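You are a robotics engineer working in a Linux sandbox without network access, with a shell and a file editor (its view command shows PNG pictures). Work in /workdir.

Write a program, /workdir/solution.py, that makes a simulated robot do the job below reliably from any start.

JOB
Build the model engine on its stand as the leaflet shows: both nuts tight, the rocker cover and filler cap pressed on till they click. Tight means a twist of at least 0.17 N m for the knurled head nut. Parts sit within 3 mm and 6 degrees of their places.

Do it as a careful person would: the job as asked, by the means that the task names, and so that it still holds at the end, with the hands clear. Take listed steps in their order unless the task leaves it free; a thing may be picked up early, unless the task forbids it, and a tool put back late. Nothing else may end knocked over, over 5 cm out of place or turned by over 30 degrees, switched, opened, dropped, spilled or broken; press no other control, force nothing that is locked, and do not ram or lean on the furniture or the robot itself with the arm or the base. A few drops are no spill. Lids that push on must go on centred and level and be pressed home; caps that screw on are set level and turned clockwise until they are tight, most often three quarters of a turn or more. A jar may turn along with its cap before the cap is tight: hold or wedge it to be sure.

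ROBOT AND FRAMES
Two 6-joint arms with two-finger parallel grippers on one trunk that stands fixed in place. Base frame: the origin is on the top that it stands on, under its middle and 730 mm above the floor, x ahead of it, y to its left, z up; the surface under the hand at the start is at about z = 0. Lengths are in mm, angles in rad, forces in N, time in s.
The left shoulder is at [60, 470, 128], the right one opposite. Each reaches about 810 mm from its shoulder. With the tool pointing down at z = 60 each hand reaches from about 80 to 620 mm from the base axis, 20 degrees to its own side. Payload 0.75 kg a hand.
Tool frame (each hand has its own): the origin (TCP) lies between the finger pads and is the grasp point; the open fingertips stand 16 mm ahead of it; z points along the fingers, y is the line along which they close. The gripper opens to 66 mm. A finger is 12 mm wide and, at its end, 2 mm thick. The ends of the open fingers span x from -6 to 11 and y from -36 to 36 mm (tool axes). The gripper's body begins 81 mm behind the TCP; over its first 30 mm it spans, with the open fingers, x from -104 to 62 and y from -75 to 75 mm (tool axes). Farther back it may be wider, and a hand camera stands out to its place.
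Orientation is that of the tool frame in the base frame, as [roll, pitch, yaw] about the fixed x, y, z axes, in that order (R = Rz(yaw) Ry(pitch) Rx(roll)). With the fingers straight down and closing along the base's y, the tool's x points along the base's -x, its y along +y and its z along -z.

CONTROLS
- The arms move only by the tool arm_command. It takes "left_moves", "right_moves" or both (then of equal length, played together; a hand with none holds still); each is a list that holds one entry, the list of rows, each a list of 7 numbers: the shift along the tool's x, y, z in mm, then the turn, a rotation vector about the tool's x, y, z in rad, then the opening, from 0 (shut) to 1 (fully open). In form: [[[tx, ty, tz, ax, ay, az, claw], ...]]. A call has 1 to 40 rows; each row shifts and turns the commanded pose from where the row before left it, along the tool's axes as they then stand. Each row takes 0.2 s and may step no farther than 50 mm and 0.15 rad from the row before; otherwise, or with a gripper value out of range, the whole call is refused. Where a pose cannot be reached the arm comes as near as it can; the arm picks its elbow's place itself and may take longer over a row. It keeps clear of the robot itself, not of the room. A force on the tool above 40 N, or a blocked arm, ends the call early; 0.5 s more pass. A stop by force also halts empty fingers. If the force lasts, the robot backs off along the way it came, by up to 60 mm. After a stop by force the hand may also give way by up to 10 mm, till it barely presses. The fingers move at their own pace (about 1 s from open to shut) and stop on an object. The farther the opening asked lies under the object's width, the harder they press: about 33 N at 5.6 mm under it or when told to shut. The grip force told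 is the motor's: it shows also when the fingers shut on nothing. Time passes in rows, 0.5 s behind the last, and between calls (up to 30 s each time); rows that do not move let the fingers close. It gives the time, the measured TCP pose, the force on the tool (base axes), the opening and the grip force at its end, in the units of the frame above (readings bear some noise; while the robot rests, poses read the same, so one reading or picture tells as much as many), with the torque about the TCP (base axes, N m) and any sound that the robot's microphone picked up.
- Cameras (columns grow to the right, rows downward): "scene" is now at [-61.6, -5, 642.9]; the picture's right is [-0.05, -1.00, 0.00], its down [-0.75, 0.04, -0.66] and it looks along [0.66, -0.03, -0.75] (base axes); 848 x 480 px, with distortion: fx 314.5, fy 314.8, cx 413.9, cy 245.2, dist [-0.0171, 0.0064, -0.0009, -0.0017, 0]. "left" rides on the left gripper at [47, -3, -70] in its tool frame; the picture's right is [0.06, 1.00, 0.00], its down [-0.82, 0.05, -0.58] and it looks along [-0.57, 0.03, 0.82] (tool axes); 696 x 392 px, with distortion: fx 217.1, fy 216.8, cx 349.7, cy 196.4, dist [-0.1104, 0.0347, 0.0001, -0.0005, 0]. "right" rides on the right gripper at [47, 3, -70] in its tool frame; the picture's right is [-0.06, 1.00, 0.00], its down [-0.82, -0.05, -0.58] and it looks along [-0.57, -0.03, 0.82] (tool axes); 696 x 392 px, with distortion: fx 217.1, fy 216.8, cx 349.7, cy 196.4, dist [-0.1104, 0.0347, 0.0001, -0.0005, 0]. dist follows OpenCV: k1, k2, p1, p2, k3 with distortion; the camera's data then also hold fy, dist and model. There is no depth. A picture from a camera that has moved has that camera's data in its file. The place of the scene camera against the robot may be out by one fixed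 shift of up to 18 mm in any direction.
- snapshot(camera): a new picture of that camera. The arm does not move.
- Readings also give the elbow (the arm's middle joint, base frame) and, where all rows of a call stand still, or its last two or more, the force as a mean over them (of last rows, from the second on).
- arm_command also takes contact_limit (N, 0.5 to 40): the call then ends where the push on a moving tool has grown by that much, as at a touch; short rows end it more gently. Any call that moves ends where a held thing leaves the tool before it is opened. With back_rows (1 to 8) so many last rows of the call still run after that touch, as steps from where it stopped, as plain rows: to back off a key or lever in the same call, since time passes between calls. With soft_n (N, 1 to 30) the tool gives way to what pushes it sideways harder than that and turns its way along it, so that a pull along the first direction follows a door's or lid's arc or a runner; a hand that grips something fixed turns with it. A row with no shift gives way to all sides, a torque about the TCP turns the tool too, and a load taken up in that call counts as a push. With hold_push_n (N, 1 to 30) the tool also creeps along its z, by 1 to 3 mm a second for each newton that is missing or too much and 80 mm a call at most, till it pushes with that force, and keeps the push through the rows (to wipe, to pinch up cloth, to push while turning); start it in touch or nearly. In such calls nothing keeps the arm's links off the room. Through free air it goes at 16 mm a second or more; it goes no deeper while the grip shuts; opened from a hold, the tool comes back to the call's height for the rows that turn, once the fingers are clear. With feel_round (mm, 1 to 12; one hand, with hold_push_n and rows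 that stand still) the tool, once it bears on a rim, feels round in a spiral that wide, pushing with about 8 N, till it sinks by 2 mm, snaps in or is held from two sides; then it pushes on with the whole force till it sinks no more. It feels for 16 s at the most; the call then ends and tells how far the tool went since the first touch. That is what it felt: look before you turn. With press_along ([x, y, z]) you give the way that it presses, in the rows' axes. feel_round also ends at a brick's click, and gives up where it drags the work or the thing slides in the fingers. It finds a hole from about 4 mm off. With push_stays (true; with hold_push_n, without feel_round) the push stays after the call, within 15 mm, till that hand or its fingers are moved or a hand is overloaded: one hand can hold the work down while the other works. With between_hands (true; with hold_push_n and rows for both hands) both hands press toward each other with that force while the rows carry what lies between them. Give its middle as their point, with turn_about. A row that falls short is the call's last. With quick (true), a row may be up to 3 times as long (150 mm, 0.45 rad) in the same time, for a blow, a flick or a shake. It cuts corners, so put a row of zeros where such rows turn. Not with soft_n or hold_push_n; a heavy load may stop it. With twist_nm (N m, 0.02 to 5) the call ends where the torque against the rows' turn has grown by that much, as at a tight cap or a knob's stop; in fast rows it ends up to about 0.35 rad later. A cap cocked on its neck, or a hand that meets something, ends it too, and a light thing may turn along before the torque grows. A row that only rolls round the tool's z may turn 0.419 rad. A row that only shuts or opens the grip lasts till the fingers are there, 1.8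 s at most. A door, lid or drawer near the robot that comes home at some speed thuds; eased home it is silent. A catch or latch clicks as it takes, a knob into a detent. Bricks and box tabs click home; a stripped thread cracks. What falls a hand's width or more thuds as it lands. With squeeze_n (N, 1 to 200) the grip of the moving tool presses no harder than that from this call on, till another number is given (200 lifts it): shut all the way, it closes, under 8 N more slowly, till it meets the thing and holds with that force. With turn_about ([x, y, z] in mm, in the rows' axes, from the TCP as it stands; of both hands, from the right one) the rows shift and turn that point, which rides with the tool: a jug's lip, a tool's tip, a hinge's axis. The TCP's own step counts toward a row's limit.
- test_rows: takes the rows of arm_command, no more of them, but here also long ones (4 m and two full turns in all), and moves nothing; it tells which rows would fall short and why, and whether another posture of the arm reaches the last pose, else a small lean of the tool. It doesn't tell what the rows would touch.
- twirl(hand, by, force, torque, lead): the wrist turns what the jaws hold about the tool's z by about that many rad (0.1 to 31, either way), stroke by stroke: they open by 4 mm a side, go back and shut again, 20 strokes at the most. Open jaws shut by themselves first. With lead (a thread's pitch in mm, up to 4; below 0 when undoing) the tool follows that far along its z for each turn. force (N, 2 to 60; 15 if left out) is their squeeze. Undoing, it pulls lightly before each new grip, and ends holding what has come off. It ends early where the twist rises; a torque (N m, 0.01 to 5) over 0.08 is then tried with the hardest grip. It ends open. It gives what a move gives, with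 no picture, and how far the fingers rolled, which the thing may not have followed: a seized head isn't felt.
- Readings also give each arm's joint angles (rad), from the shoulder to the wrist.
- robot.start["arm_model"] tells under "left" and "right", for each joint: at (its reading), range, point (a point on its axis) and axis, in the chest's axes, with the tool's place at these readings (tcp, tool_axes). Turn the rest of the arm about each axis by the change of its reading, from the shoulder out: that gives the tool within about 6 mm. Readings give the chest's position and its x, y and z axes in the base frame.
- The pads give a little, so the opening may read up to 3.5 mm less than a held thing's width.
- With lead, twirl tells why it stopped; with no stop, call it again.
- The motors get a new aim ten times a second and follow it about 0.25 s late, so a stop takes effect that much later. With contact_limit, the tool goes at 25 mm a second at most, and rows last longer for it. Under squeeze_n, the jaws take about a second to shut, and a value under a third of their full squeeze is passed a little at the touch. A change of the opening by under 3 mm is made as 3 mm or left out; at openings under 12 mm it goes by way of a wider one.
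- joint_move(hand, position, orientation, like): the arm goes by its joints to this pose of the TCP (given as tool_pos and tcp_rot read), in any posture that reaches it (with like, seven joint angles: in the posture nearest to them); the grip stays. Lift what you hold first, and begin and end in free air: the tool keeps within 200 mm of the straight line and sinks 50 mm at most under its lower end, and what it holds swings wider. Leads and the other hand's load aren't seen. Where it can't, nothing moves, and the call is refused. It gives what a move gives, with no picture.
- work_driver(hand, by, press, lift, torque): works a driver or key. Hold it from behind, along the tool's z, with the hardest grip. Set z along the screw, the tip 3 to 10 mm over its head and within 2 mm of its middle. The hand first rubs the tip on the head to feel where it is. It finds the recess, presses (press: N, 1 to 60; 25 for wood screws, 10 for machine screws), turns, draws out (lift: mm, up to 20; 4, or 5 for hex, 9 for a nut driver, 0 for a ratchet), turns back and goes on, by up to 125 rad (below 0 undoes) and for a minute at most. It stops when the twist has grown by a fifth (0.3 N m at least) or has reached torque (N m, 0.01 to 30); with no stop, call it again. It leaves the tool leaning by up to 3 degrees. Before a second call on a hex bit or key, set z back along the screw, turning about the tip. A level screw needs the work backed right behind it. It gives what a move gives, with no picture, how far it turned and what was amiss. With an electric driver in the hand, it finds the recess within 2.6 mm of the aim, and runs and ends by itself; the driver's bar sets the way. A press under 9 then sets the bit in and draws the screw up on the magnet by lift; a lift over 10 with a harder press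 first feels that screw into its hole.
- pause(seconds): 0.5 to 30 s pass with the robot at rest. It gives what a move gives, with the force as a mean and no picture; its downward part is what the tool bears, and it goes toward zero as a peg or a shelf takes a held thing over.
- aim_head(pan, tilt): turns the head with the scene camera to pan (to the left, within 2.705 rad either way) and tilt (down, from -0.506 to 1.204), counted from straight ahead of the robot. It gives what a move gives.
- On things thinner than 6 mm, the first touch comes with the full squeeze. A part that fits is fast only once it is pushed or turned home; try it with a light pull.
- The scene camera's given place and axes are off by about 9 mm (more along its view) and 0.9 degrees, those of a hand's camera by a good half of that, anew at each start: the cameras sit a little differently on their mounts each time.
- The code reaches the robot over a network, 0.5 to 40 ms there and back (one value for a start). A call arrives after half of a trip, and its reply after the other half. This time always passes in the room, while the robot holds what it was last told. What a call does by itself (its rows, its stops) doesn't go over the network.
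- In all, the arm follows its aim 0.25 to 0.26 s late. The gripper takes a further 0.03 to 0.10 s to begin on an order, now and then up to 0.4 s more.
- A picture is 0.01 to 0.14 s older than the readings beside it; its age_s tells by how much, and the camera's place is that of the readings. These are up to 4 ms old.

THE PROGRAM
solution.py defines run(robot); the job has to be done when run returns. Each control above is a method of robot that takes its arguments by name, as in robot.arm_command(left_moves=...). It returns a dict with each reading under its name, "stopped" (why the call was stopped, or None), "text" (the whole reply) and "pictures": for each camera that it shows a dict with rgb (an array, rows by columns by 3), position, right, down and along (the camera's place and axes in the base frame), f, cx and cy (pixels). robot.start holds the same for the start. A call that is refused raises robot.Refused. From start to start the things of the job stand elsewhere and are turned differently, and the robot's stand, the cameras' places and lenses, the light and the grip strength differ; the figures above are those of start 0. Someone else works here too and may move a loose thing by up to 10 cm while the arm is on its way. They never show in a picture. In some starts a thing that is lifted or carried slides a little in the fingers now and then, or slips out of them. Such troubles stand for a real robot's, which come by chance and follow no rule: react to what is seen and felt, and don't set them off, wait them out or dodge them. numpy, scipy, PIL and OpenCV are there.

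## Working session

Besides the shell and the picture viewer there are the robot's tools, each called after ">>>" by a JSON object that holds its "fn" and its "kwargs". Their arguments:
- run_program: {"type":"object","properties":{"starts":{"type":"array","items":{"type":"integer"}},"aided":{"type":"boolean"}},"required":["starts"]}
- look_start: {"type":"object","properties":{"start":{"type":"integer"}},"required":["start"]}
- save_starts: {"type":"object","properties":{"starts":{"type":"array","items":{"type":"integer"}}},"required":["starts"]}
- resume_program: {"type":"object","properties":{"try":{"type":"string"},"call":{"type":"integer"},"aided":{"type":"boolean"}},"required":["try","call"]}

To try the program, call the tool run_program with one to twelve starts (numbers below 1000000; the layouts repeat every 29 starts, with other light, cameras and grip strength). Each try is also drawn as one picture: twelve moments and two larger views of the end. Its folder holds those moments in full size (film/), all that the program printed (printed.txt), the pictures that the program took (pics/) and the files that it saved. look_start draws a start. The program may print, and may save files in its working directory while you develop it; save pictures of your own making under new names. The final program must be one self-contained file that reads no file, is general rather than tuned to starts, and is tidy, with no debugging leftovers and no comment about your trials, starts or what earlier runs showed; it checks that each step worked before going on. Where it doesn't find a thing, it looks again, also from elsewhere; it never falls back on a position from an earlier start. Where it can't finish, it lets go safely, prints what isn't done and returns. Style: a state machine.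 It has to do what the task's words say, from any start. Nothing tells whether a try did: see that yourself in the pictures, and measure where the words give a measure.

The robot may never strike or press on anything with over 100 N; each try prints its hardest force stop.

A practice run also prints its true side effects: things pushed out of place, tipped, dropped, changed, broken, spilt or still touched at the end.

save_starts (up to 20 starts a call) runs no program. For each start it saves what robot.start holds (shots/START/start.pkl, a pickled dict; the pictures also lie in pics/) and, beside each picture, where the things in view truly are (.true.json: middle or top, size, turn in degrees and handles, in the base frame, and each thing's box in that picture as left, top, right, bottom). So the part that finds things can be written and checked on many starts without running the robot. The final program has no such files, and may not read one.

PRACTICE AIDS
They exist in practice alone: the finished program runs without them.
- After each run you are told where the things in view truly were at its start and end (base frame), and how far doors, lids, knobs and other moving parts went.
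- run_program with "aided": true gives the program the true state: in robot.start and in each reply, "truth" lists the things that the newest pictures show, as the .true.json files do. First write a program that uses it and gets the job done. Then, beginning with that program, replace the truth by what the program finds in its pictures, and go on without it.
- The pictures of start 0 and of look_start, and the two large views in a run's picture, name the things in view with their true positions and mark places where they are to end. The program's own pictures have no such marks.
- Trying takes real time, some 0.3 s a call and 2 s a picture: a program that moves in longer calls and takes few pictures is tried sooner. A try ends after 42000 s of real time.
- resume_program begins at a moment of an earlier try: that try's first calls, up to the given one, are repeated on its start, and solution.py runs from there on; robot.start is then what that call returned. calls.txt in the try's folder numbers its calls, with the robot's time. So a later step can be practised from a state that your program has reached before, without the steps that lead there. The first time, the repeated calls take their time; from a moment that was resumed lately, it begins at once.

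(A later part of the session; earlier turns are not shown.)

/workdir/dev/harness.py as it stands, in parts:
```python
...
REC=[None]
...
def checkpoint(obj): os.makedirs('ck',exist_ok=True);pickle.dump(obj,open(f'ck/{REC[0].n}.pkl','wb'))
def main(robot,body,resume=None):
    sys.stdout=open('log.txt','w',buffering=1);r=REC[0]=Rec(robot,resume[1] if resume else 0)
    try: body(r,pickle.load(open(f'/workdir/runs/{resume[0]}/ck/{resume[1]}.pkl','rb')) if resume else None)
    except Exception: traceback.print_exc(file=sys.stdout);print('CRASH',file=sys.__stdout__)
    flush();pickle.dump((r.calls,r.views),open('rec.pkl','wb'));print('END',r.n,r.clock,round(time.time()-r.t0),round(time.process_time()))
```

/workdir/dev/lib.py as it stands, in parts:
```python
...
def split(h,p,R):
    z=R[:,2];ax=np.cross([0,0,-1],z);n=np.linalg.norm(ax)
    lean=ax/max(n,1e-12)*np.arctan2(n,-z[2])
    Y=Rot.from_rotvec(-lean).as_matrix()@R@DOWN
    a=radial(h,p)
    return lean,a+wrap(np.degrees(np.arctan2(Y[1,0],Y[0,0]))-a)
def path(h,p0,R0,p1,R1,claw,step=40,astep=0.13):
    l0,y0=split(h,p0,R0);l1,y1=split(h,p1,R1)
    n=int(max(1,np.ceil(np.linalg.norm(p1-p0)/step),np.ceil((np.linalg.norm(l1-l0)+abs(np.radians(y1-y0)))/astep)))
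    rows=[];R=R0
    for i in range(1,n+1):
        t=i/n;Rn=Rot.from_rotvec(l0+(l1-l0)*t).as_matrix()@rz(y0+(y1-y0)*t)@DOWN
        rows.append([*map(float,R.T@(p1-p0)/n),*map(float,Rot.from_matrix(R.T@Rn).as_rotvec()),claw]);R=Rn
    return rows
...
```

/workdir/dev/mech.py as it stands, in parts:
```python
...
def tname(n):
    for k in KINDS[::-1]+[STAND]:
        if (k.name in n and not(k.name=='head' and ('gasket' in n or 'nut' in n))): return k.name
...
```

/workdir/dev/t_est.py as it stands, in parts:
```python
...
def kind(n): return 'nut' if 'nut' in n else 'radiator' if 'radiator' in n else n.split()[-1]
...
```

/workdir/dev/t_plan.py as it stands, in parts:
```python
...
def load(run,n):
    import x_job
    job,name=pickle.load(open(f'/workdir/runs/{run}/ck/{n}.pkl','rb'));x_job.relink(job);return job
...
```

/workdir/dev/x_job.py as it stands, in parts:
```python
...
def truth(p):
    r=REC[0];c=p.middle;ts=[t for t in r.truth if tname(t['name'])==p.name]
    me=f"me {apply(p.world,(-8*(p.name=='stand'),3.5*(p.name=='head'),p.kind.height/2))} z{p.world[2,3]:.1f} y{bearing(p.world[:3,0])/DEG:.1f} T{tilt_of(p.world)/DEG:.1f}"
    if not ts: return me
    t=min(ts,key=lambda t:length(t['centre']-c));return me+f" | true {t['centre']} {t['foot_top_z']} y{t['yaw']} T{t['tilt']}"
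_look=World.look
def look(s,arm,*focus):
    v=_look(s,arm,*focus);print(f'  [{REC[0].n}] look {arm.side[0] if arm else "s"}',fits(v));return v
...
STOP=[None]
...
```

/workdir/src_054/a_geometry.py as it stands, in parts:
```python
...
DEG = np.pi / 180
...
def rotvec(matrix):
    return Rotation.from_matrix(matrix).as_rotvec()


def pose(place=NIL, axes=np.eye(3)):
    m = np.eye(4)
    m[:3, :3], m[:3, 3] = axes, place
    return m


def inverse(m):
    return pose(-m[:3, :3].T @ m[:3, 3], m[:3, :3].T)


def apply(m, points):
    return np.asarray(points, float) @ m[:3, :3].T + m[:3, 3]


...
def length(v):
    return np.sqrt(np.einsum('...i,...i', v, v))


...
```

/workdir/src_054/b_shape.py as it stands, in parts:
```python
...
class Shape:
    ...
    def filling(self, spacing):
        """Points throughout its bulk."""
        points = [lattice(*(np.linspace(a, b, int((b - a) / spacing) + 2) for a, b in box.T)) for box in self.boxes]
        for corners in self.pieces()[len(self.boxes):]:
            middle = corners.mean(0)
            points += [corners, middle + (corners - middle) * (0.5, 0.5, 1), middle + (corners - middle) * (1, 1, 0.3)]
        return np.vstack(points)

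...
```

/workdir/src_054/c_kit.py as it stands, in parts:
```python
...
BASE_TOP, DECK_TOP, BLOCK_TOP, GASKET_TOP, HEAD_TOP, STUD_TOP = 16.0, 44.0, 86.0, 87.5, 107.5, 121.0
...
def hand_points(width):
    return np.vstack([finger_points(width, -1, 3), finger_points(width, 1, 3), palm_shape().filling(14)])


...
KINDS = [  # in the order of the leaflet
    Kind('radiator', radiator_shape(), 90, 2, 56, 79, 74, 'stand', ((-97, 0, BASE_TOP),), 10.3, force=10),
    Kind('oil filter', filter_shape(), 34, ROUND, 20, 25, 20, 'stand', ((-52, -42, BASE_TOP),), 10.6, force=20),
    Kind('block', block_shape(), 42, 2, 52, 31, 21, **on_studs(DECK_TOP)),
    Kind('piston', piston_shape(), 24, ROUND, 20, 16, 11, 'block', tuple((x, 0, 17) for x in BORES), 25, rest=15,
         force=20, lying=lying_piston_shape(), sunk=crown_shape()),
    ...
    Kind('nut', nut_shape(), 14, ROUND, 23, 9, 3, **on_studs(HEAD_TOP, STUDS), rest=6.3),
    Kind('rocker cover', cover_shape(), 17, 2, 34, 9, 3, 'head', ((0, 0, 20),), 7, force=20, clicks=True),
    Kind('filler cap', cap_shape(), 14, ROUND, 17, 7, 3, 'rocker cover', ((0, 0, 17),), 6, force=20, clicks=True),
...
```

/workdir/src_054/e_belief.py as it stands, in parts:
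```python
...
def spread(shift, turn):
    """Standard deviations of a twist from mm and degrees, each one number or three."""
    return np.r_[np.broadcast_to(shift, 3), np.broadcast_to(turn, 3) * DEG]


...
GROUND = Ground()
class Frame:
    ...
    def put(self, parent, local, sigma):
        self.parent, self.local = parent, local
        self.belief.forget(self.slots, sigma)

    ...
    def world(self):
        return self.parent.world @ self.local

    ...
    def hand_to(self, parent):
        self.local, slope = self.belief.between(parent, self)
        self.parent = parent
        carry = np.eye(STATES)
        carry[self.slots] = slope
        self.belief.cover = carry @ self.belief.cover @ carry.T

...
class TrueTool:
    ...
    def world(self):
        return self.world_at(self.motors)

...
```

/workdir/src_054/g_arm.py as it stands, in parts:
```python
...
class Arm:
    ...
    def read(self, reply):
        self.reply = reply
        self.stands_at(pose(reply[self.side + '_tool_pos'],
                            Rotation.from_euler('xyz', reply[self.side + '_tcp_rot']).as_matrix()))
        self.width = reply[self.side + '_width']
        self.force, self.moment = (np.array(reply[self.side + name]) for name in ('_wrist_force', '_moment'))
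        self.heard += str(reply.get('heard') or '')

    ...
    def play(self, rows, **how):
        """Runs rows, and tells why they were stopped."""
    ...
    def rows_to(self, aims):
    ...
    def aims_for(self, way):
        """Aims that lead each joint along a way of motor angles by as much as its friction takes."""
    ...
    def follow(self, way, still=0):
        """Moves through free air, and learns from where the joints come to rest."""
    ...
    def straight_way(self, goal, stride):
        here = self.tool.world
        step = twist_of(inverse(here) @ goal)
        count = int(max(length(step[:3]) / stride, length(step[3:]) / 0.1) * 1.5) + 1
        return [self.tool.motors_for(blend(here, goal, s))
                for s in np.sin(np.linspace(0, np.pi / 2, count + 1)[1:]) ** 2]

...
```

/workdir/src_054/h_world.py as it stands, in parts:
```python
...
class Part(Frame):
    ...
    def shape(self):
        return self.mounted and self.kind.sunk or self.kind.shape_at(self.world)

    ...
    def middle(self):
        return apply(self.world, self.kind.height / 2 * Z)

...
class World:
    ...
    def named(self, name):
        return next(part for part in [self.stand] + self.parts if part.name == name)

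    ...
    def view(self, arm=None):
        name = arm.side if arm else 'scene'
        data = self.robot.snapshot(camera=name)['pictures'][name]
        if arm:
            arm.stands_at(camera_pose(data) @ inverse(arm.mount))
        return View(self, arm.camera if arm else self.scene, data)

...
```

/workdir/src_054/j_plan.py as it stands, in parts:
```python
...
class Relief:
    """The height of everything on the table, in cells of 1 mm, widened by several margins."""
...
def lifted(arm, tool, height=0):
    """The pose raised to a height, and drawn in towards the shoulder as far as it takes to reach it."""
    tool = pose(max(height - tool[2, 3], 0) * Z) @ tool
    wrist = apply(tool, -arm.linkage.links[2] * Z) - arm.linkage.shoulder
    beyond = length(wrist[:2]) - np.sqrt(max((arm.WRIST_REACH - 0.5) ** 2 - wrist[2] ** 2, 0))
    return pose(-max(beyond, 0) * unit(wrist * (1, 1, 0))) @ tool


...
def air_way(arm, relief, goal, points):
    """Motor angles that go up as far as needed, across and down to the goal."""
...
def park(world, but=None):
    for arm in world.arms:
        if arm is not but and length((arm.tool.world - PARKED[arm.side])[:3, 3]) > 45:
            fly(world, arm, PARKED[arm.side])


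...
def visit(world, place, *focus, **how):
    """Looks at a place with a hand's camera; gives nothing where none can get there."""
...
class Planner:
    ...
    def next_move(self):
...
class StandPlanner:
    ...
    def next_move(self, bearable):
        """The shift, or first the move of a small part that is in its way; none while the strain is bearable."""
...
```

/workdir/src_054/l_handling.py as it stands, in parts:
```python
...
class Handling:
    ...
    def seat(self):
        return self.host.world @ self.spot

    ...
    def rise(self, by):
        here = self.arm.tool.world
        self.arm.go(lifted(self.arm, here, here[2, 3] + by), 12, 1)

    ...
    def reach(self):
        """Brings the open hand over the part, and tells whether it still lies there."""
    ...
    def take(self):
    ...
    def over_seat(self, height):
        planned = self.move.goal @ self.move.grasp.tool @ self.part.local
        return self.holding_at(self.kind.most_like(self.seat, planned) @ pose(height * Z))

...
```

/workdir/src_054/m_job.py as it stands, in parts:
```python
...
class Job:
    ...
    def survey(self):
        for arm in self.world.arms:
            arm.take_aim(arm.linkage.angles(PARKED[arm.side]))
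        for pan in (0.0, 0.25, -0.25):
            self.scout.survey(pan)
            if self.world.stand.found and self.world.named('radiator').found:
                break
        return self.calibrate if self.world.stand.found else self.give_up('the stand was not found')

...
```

```bash
cd /workdir && cat > /tmp/s.py <<'E'
import sys;sys.path[:0]=['/workdir/dev','/workdir/src']
import pickle,glob,numpy as np
from m_job import *
np.set_printoptions(suppress=True,precision=1,linewidth=200)
K={k.name:k for k in KINDS}
class Fake: start=pickle.load(open('/workdir/shots/5000/start.pkl','rb'))
World.check_mount=lambda *a:0;w=World(Fake());A={a.side:a for a in w.arms}
for d in sorted(glob.glob('runs/04[012]_*')+glob.glob('runs/05[01]_*')):
    try: calls,views=pickle.load(open(d+'/rec.pkl','rb'))
    except Exception as e: continue
    C={c[0]:c for c in calls};last={}
    for n,cam,fits,cw in views:
        if cam=='scene' or n not in C: continue
        wd=next(C[m][3][cam+'_width'] for m in range(n,0,-1) if m in C and cam+'_width' in C[m][3])
        held=None
        for name,px,hits,share,sur,rel,good in fits:
            if name in K and abs(wd-K[name].width)<3.5 and share>.35:
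                T=A[cam].mount@rel;p=apply(T,K[name].pinch*Z)
                if length(p-(2,0,8))<28 and (held is None or length(p)<length(held[2])): held=(name,T,p,n,(cw@rel)[2,3])
        o=last.get(cam);last[cam]=held
        if held and o and o[0]==held[0] and n-o[3]<6 and length(held[2]-o[2])>2.5:
            zs=[C[m][3][cam+'_wrist_force'][2] for m in range(o[3],n) if cam+'_wrist_force' in C[m][3]]
            print(d[5:],n,cam[0],held[0][-7:],held[2]-o[2],rotvec(held[1][:3,:3]@o[1][:3,:3].T)/DEG,'z %.0f>%.0f'%(o[4],held[4]),'F%.0f'%max(zs,default=0))
E
OMP_NUM_THREADS=1 python3 /tmp/s.py > /tmp/slides.txt; wc -l /tmp/slides.txt; awk '{f=$NF; sub("F","",f); if (f+0<4) print}' /tmp/slides.txt | sed 's/_start/ /; s/  */ /g' | head -70
```

```text
53 /tmp/slides.txt
040 119 169 l block [-1.3 -0. 4.5] [-0.1 0.2 -0.2] z 163>158 F-1
040 119 511 r head [ 0. -0.1 4.5] [-1.6 0.2 -0. ] z 159>154 F-4
040 125 1061 r r cover [ 0.2 -0.2 3.8] [-0.5 0.8 0.1] z 134>135 F1
040 128 611 r head [-0. 0.2 3. ] [0.6 0.7 0.3] z 139>137 F2
041 124 100 l adiator [ 0.3 -0.3 3.9] [-0.6 0.5 0.1] z 64>42 F1
041 124 888 r r cover [-1.1 -0.1 3.4] [-0.6 -0.2 0.2] z 147>135 F-3
041 125 75 l adiator [-0.1 -0.3 6.4] [-0.2 0.6 0.3] z 64>44 F1
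041 127 525 r head [-0.1 -0.1 3.7] [-0. 0.3 0.1] z 158>155 F-4
041 146 398 l piston [-1.9 0.6 3.4] [-0.1 -0.6 -0. ] z 46>27 F-3
041 146 400 l piston [ 1.1 -0.7 -2.6] [ 0.5 -0.5 -0.7] z 27>53 F2
041 146 503 l piston [-1.7 1. 3.6] [-0. 1.6 -0.1] z 47>30 F-3
041 149 480 r head [-0.1 -0.1 2.6] [0.4 0.5 0.4] z 160>157 F-1
041 155 615 l gasket [-10.7 0.6 9.1] [0.1 0.5 4.2] z 135>134 F3
042 148 521 l piston [ 2.6 -0.4 -1. ] [ 0.9 12.6 -1.7] z 31>53 F2
042 148 1440 l ler cap [ 0.1 -1.6 -3.3] [ 2.3 -10.4 -2.3] z 28>55 F2
042 153 332 l filter [ 0.8 -0. -2.4] [ 0.2 -2.2 -0.1] z 27>54 F2
042 159 506 r piston [ 0.5 -0. 2.9] [-0. 0.8 0. ] z 123>109 F-3
042 159 616 l piston [ 0.2 -5. -3. ] [ 1.1 -6.2 -1.2] z 31>56 F2
042 165 837 l piston [0.9 6. 0.9] [ 0.3 7.1 -0.2] z 54>27 F-2
042 165 839 l piston [ 0.5 -6.7 -3.8] [ 0.3 -6.3 -0.3] z 27>54 F2
050 210 85 l adiator [1.3 0. 3.7] [ 0.2 -2.1 0.2] z 60>44 F2
050 231 72 l adiator [ -1.6 -14.4 3.9] [-7.8 -0. -3.3] z 41>59 F-3
050 231 531 l adiator [-2.8 -1.5 7.1] [-1.7 -2.6 -0.3] z 24>42 F0
050 231 535 l adiator [ 3.6 -0. -10. ] [-0. 0.4 1.1] z 40>42 F0
050 231 539 l adiator [ 0.4 5.4 -0.8] [ 2.8 -0. 1.7] z 36>39 F-0
050 231 558 l adiator [ -1.8 -12.6 4.5] [-9.2 0.3 -3.8] z 42>41 F-3
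050 231 560 l adiator [-1.2 -3.8 -0.8] [-2.7 0.5 -2.7] z 41>40 F2
050 231 562 l adiator [ 1.7 3.5 -3.3] [ 3. -0.3 1.9] z 40>35 F1
050 231 573 l adiator [ 1.1 4. -1.9] [3.1 1. 1.5] z 40>38 F-2
050 231 577 l adiator [-1.3 -4.3 2.5] [-3.2 0.5 -1.7] z 34>32 F0
050 231 581 l adiator [ 2.2 16.1 -4. ] [ 8.1 -2.3 5.3] z 36>36 F0
050 231 871 l piston [-0.9 -7.6 2.3] [ 1.6 2.5 -2.4] z 44>28 F-3
050 231 873 l piston [ 0.9 3.8 -0. ] [ 0.6 4. -0.8] z 28>55 F1
050 231 952 l gasket [ 0.7 -0.1 3.4] [-0. 0. 0.1] z 158>155 F-3
050 231 1233 r r cover [ 0.2 -0.1 3.7] [0.6 1.2 0.5] z 151>137 F-1
050 235 108 l adiator [-5.4 1.4 8.6] [0.8 0.1 0.6] z 40>68 F-4
050 235 110 l adiator [ 0.8 -4.2 -1.4] [-2.8 0.1 -1.3] z 68>44 F1
050 235 112 l adiator [-0.2 -4. 0.6] [-2. -0. -1.1] z 44>35 F0
050 260 78 l adiator [ 2.3 -1.1 -5.5] [-0.8 0.7 -0.5] z 61>43 F2
050 263 672 r head [-0.1 -0.1 3.3] [-0.2 0.7 0.2] z 159>156 F0
050 263 1022 l nut [ 0.9 -0. -2.5] [-0.3 0.8 -0.1] z 27>55 F1
051 301 890 r r cover [-0.2 -0. 3.1] [0. 0.6 0.5] z 30>56 F0
051 310 96 l adiator [ 7.3 0.1 11.9] [-0.3 2.3 0.4] z 44>62 F-3
051 310 429 l block [-1.3 -0.1 4.9] [0.3 0.3 0.2] z 157>152 F1
051 310 1138 r t stack [-1.3 0.3 3.8] [-0.6 -1.2 -0.2] z 31>57 F2
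051 311 154 r filter [-1.6 -0.3 5.8] [-0.1 -0.1 -0.1] z 67>47 F2
051 318 74 l adiator [ 2.1 -0. 3.4] [ 0.4 -0.5 0.2] z 63>43 F2
051 318 158 l block [-1. -0. 6.4] [-0.2 -0.2 0.1] z 125>111 F2
051 318 320 l piston [-2.5 -3. 5.3] [ 1.4 5.1 -1.7] z 48>29 F-4
051 326 209 l filter [-2.2 0.3 2.3] [0.2 0.3 0. ] z 38>35 F3
051 347 735 r ler cap [ 1.2 0.2 -2.6] [ 0.1 -0. 0. ] z 155>148 F-1
051 350 957 r nut [-1.5 -0.8 6. ] [ -0.6 -16.1 -0.5] z 43>64 F1
```

```bash
cd /workdir
cat dev/x_drop.py; cat src/b_shape.py
```

```text
from x_job import *
import x_job
DONE=set();WHAT=['gasket']
_carry=Handling.carry
def carry(h):
    if h.kind.name in WHAT and h.kind.name not in DONE:
        DONE.add(h.kind.name);arm=h.arm;w=h.world
        rng=np.random.default_rng(int(os.getcwd().split('start')[-1])+len(DONE));u=rng.uniform(0.2,1.35)
        pts=np.vstack([hand_points(round(arm.width)),apply(h.part.local,h.kind.shape.filling(10))])
        way=air_way(arm,Relief(w,h.part),h.over_seat(h.kind.depth+30),pts)
        if u<1: rows=arm.rows_to(arm.aims_for(way[:int(len(way)*u)+1]))
        else:
            arm.follow(way,1);rows=arm.rows_to(arm.aims_for(arm.straight_way(lifted(arm,pose(rng.uniform(-55,55)*h.seat[:3,1])@h.over_seat(h.kind.depth+22)),25)))
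        arm.opening=h.kind.width+8;rows[-1][6]=arm.claw;arm.play(rows+[[0.]*6+[arm.claw]]);arm.jaws(0);w.view(None);print('DROPPED',round(u,2),truth(h.part));raise Stopped('injected drop')
    return _carry(h)
Handling.carry=carry
from a_geometry import *
# ----------------------------------------------------------------------------
# Shapes: the edges by which a part is found in a picture, and its bulk
# ----------------------------------------------------------------------------

LIGHT, DARK, RED, YELLOW, BLUE, NOT_GREEN, ANY = range(7)
INKS = np.array([[.33, .33, .33], [-.33, -.33, -.33], [1, -1, 0], [.5, .5, -1], [-1, 0, 1], [.7, -.9, .7],
                 [.33, .33, .33]])
GREY, SCARLET, COPPER, BROWN, BRASS, NAVY = np.array(
    [[0, 0, 0], [24, -12, -12], [17, -3, -14], [8, -2, -6], [14, 7, -21], [-16, -3, 19]]) / 100


class Shape:
    """Edge points run anticlockwise round a face, which has more of their ink than what lies outside.

    A point counts where its face is turned to the camera and its back face is not.
    An edge with a radius is the outline of a rod or a rounded corner about that line.
    """

    def __init__(self):
        self.rows, self.paints = np.zeros((0, 15)), np.zeros((0, 9))
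        self.boxes, self.drums, self.ribs = [], [], None

    def points(self, places, tangents, ink, face=NIL, back=NIL, radius=0.0):
        rows = np.zeros((len(places), 15))
        rows[:, 0:3], rows[:, 3:6], rows[:, 6:9], rows[:, 9:12] = places, tangents, face, back
        rows[:, 12:] = radius, ink, len(self.rows)
        self.rows = np.vstack([self.rows, rows])

    def line(self, a, b, count, ink, **how):
        a, b = np.array(a, float), np.array(b, float)
        self.points(a + np.outer(np.linspace(0, 1, count + 2)[1:-1], b - a), unit(b - a), ink, **how)

    def circle(self, x, y, z, r, count, ink, which='top', radius=0.0):
        """A level circle: on a 'top' or 'under' face, the outline of a 'far' rim or a 'foot', a 'band' round it,
        or the band at its upper 'end' while the top is turned away."""
        out, sign = ring(count), 1 if which in ('top', 'far') else -1
        places, tangents = (x, y, z - sign * radius) + out * (r - radius), cross(Z, out)
        if which in ('top', 'under'):
            self.points(places, sign * tangents, ink, sign * Z)
        elif which in ('band', 'end'):
            self.points(places, tangents, ink, out, Z * (which == 'end'))
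        else:
            self.points(places, sign * tangents, ink, sign * Z, out, radius)
            self.points(places, -sign * tangents, ink, out, sign * Z, radius)

    def patch(self, places, normals, tint):
        """Points of its surface that have a tint."""
        self.paints = np.vstack([self.paints, np.hstack(np.broadcast_arrays(places, normals, tint))])

    def sleeve(self, heights, r, tint):
        for z in heights:
            self.patch(z * Z + r * ring(12), ring(12), tint)

    def rod(self, x, y, z0, z1, r, count, ink):
        self.line((x, y, z0), (x, y, z1), count, ink, radius=r)
        self.line((x, y, z1), (x, y, z0), count, ink, radius=r)

    def rectangle(self, x0, x1, y0, y1, z, counts, ink, which='top', radius=0.0):
        """A level rectangle, of the same three kinds as a circle."""
        z += radius if which == 'foot' else -radius
        x0, x1, y0, y1 = x0 + radius, x1 - radius, y0 + radius, y1 - radius
        corners = [(x0, y0, z), (x1, y0, z), (x1, y1, z), (x0, y1, z)]
        for i, out in enumerate((-Y, X, Y, -X)):
            a, b = corners[i], corners[(i + 1) % 4]
            if which == 'foot':
                self.line(a, b, counts[i % 2], ink, face=out, radius=radius)
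            else:
                self.line(a, b, counts[i % 2], ink, face=Z, back=out if which == 'far' else NIL, radius=radius)

    def uprights(self, x0, x1, y0, y1, z0, z1, count, ink, radius=0.0):
        """The upright edges of a box, where they are its outline."""
        x0, x1, y0, y1 = x0 + radius, x1 - radius, y0 + radius, y1 - radius
        sides = (-X, -Y, X, Y, -X)
        for i, (x, y) in enumerate([(x0, y0), (x1, y0), (x1, y1), (x0, y1)]):
            self.line((x, y, z0), (x, y, z1), count, ink, face=sides[i], back=sides[i + 1], radius=radius)
            self.line((x, y, z1), (x, y, z0), count, ink, face=sides[i + 1], back=sides[i], radius=radius)

    def box(self, x0, x1, y0, y1, z0, z1):
        self.boxes.append(np.array([[x0, y0, z0], [x1, y1, z1]], float))

    def drum(self, x, y, r, z0, z1):
        self.drums.append((x, y, r, z0, z1))

    def pieces(self):
        """The corners of each convex piece of its bulk."""
        return ([lattice(*box.T) for box in self.boxes]
                + [np.vstack([(x, y, z) + r * ring(16) for z in (z0, z1)]) for x, y, r, z0, z1 in self.drums])

    @cached_property
    def corners(self):
        return np.vstack(self.pieces())

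    def filling(self, spacing):
        """Points throughout its bulk."""
        points = [lattice(*(np.linspace(a, b, int((b - a) / spacing) + 2) for a, b in box.T)) for box in self.boxes]
        for corners in self.pieces()[len(self.boxes):]:
            middle = corners.mean(0)
            points += [corners, middle + (corners - middle) * (0.5, 0.5, 1), middle + (corners - middle) * (1, 1, 0.3)]
        return np.vstack(points)

    def edges(self, eye):
        """The edge points as seen from the eye, and which of them are turned to it."""
        places, tangents, radius = self.rows[:, 0:3], self.rows[:, 3:6], self.rows[:, 12:13]
        view = eye - places
        across = view - tangents * (view * tangents).sum(1)[:, None]
        sine = np.minimum(radius / length(across)[:, None], 1)
        out = unit(cross(tangents, across)) * np.sqrt(1 - sine ** 2) + unit(across) * sine
        face, back = ((unit(view) * self.rows[:, i:i + 3]).sum(1) for i in (6, 9))
        shown = ((face > 0.05) | ~self.rows[:, 6:9].any(1)) & (back <= 0.05) & (length(across) > 0.2 * length(view))
        return places + radius * out, shown

    def hides(self, points, eye, grow):
        """Which points lie behind or in this shape's bulk, grown by a margin."""
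        ray = eye - points
        ray[np.abs(ray) < 1e-9] = 1e-9
        hidden = np.zeros(len(points), bool)
        for low, high in self.boxes:
            t0, t1 = (low - grow - points) / ray, (high + grow - points) / ray
            hidden |= np.maximum(np.minimum(t0, t1).max(1), 0) < np.minimum(np.maximum(t0, t1).min(1), 1)
        for x, y, r, z0, z1 in self.drums:
            off = points[:, :2] - (x, y)
            a, b = (ray[:, :2] ** 2).sum(1), (off * ray[:, :2]).sum(1)
            root = np.sqrt(np.maximum(b * b - a * ((off * off).sum(1) - (r + grow) ** 2), 0))
            t0, t1 = (z0 - grow - points[:, 2]) / ray[:, 2], (z1 + grow - points[:, 2]) / ray[:, 2]
            enter = np.maximum(np.maximum((-b - root) / a, np.minimum(t0, t1)), 0)
            hidden |= enter < np.minimum(np.minimum((root - b) / a, np.maximum(t0, t1)), 1)
        return hidden
```

```bash
cd /workdir && cat src/h_world.py
```

```text
from g_arm import *
# ----------------------------------------------------------------------------
# The world: where the parts are believed to be, kept up to date by looking
# ----------------------------------------------------------------------------


NUDGED, SHIFTED = spread((3, 3, 0.3), (0.2, 0.2, 2)), spread((30, 30, 0.5), (0.3, 0.3, 10))
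ROLLED = spread((4, 4, 1), (1, 1, 4))


class Part(Frame):
    need = 0.4  # the share of its edges that has to agree with a picture

    def __init__(self, belief, kind):
        super().__init__(belief)
        self.kind, self.name = kind, kind.name
        self.found = self.mounted = False
        self.oversize = Oversize(belief, 0.25 / np.ptp(kind.shape.rows[:, :3], axis=0).max())

    def seen_from(self, camera):
        """The pose at which its shape should show, and its twist for a change of each state."""
        relative, slope = self.belief.between(camera, self)
        nearer = inverse(relative)[:3, 3] - self.kind.height / 2 * Z
        slope[:3, self.oversize.slots] += nearer[:, None]
        return relative @ pose(self.oversize.share * nearer), slope

    def seat_at(self, spot, sigma):
        self.put(self.parent, self.kind.most_like(spot, self.local), sigma)
        self.mounted = True

    @property
    def shape(self):
        return self.mounted and self.kind.sunk or self.kind.shape_at(self.world)

    @property
    def middle(self):
        return apply(self.world, self.kind.height / 2 * Z)

    @property
    def pivot(self):
        """The axes in which it has leeway: those of the fingertips that hold it, or level ones on the table."""
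        if self.held:
            return inverse(self.local) @ pose(12 * Z)
        return pose(self.kind.height / 2 * Z, self.world[:3, :3].T) if self.parent is GROUND else np.eye(4)

    @property
    def held(self):
        return isinstance(self.parent, TrueTool)


class View:
    """A picture with the camera that took it."""

    def __init__(self, world, camera, data):
        self.world, self.camera, self.picture = world, camera, Picture(data)
        self.fits = {}
        into = inverse(camera.world)
        for arm in world.arms:
            tool = into @ arm.tool.world
            pieces = [apply(tool, finger_points(arm.width, side)) for side in (-1, 1)]
            if arm.camera is not camera:
                pieces += [apply(tool, corners) for corners in PALM.pieces()]
                joints = apply(into, arm.linkage.chain(arm.motors)[1])
                pieces += [(joints[i:i + 2, None] + lattice(*[(-28, 28)] * 3)).reshape(-1, 3) for i in (1, 2)]
            for corners in pieces:
                self.picture.paint(self.picture.blocked, corners, 4)

    def others(self, part):
        into = inverse(self.camera.world)
        open_host = part.parent if part and part.kind.sunk else None
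        return [(other.shape, into @ other.world, 1.0) for other in self.world.present()
                if other not in (part, open_host)]

    def match(self, part, leeway=None):
        """Fits a part where it is believed to be, with more leeway if it may have moved."""
        relative, slope = part.seen_from(self.camera)
        loose = adjoint(part.pivot) * (0 if leeway is None else leeway)
        doubt = slope @ part.belief.cover @ slope.T + loose @ loose.T
        return best_fit(self.picture, part.shape, relative, doubt, self.others(part))

    def vouched_for(self, part):
        """Whether a large part that is mounted on it shows clearly where it should."""
        fits = (self.match(other) for other in self.world.present() if other.parent is part and other.kind.spans_studs)
        return any(fit.count > 50 and fit.share > 0.7 and fit.surprise < 3 for fit in fits)

    def shows(self, part):
        return part in self.fits and self.fits[part].good

    def track(self, part, leeway=None, need=0.0):
        """Takes in where a part shows, and tells whether it did."""
        fit, moved = self.match(part), False
        if leeway is not None and fit.count >= Fit.FEWEST and (fit.share < 0.7 or fit.surprise > 4):
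            loose = self.match(part, leeway)
            better = loose.share > (0.93 if fit.surprise > 4.5 else 1.35 if part.held else 1.15) * fit.share
            telling = loose.count >= max(0.5 * fit.count, min(40, fit.outline.facing / 4))
            if better and telling and not self.vouched_for(part):
                fit, moved = loose, True
        self.fits[part] = fit
        fit.good = bool(fit.share > max(need, part.need) + 0.1 * (fit.surprise > 4.5))
        if not fit.good:
            return False
        belief = self.world.belief
        if moved:
            part.loosen(leeway, part.pivot)
        if fit.surprise > 4.5:
            belief.cover[part.slots, part.slots] += np.outer(fit.shift, fit.shift) / 4
            self.camera.loosen(spread(0.05, 0.03))
            self.camera.parent.relax()
        belief.update(part.seen_from(self.camera)[1], fit.weight, fit.pull)
        return True


class World:
    def __init__(self, robot):
        self.robot, self.belief = robot, Belief()
        self.arms = [Arm(robot, side, self.belief) for side in ('left', 'right')]
        self.scene, self.whites = Frame(self.belief), {}
        self.board, self.leaflet, self.stand = (Part(self.belief, kind) for kind in (BOARD, LEAFLET, STAND))
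        self.parts = [Part(self.belief, kind) for kind in KINDS for _ in kind.seats]
        for arm in self.arms:
            self.check_mount(arm, robot.start['pictures'][arm.side])

    def present(self):
        return [part for part in [self.stand] + self.parts if part.found or part.mounted]

    def named(self, name):
        return next(part for part in [self.stand] + self.parts if part.name == name)

    def check_mount(self, arm, data):
        """Learns how a hand camera really sits from where its own fingers show."""
        relative, slope = self.belief.between(arm.camera, arm.tool)
        fit = best_fit(Picture(data), fingers_shape(arm.width), relative, slope @ self.belief.cover @ slope.T, ())
        if fit.share > 0.6:
            self.belief.update(slope, fit.weight, fit.pull)
        return fit.share > 0.6

    def view(self, arm=None):
        name = arm.side if arm else 'scene'
        data = self.robot.snapshot(camera=name)['pictures'][name]
        if arm:
            arm.stands_at(camera_pose(data) @ inverse(arm.mount))
        return View(self, arm.camera if arm else self.scene, data)

    def look(self, arm, *focus):
        """Takes a picture, and takes in the parts in focus, each with its leeway, and then the large ones nearby."""
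        view = self.view(arm)
        for sought in focus:
            view.track(*sought)
        for part in self.present():
            near = arm is None or length(part.middle - view.camera.world[:3, 3]) < 300
            if near and part.kind.ways != ROUND and not part.held and part not in view.fits:
                view.track(part, None, 0.5)
        return view

    def floor_at(self, place):
        return BOARD_TOP * (np.abs(apply(inverse(self.board.world), place)[..., :2]) < BOARD_HALF).all(-1)

    def edge_near(self, place):
        """The way out over the board's nearest edge, and how far beyond it a place lies."""
        local = apply(inverse(self.board.world), place)[:2]
        beyond = np.abs(local) - BOARD_HALF
        return self.board.world[:3, beyond.argmax()] * np.sign(local[beyond.argmax()]), beyond.max()
```

```bash
cd /workdir && cat > dev/x_fall.py <<'E'
# landing experiment: drop large parts during the carry, then photograph them (aided)
from x_job import *
import x_job
def drop(h,rng):
    arm=h.arm;w=h.world;u=rng.uniform(0.3,2.2 if h.kind.spans_studs else 1.3)
    pts=np.vstack([hand_points(round(arm.width)),apply(h.part.local,h.kind.shape.filling(10))])
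    way=air_way(arm,Relief(w,h.part),h.over_seat(h.kind.depth+30),pts)
    if u<1: rows=arm.rows_to(arm.aims_for(way[:int(len(way)*u)+1]))
    else:
        arm.follow(way,1);side=rng.uniform(-55,55)*h.kind.spans_studs;u=1000+round(side)
        rows=arm.rows_to(arm.aims_for(arm.straight_way(lifted(arm,pose(side*h.seat[:3,1])@h.over_seat(h.kind.depth+22)),25)))
    arm.opening=min(h.kind.width+8,66);rows[-1][6]=arm.claw;arm.play(rows+[[0.]*6+[arm.claw]]);arm.read(w.robot.pause(seconds=1.5));return u
def true_of(name):
    return next((t for t in REC[0].truth if tname(t['name'])==name),None)
def body(robot,obj):
    s=int(os.getcwd().split('start')[-1]);rng=np.random.default_rng(s)
    job=Job(robot);w=job.world;K={k.name:k for k in KINDS};step=lambda n:(K[n],K[n].seats[0])
    STOP[0]=lambda job,name:name=='choose';job.run(job.survey)
    names=['head','radiator','rocker cover']
    if s%3==0: names=['block']+names[1:]+['head']
    else:
        STOP[0]=lambda job,name:name=='finish';job.steps=[step('block')];job.run(job.choose)
    STOP[0]=None;shots=[]
    for n in names:
        try:
            job.steps=[step(n)];p=w.named(n);host=w.named(p.kind.host)
            if n=='rocker cover': keep=(host.parent,host.local.copy());host.put(w.stand,pose(GASKET_TOP*Z),spread(1,1))
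            move=Planner(w,p,host.world@pose(p.kind.seats[0])).next_move()
            if not move.mounts: print('SKIP',n);continue
            h=Handling(w,move,p.kind.seats[0])
            if n=='rocker cover':
                host.put(*keep,spread(1,1));h.host=w.stand;h.spot=pose(HEAD_TOP*Z)
            if not h.reach(): print('SKIP2',n);continue
            h.take();u=drop(h,rng);at=p.middle.copy();p.hand_to(GROUND);p.found=False;w.view(h.arm);t=true_of(n);h.rise(30);park(w);w.view(None);t=true_of(n) or t
            if not t: visit(w,at*(1,1,0)+20*Z,lowest=170);t=true_of(n)
            if not t: print('FELL',n,round(u,2),'unseen',file=sys.__stdout__);continue
            c=np.array(t['centre']);print('FELL',n,round(u,2),'stand-local',apply(inverse(w.stand.world),c).round(),t['foot_top_z'],'T',t['tilt'],file=sys.__stdout__)
            eyes=[]
            for i in range(4):
                v=visit(w,c,(w.board,None),lowest=130-i%2*25,unlike=eyes) if i else w.look(None,(w.board,None))
                if v:
                    if i: eyes.append(v.camera.world[:3,3])
                    checkpoint((job,'search'));shots.append((n,REC[0].n,t))
            park(w)
        except (Setback,Stopped) as e: print('ERR',n,e,file=sys.__stdout__);break
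    pickle.dump(shots,open('fell.pkl','wb'))
E
cat > solution.py <<'E'
import sys; sys.path[:0]=['/workdir/dev']
import harness,x_fall
def run(robot): harness.main(robot,x_fall.body)
E
python3 -c "import solution"
```

```text
(no output)
```

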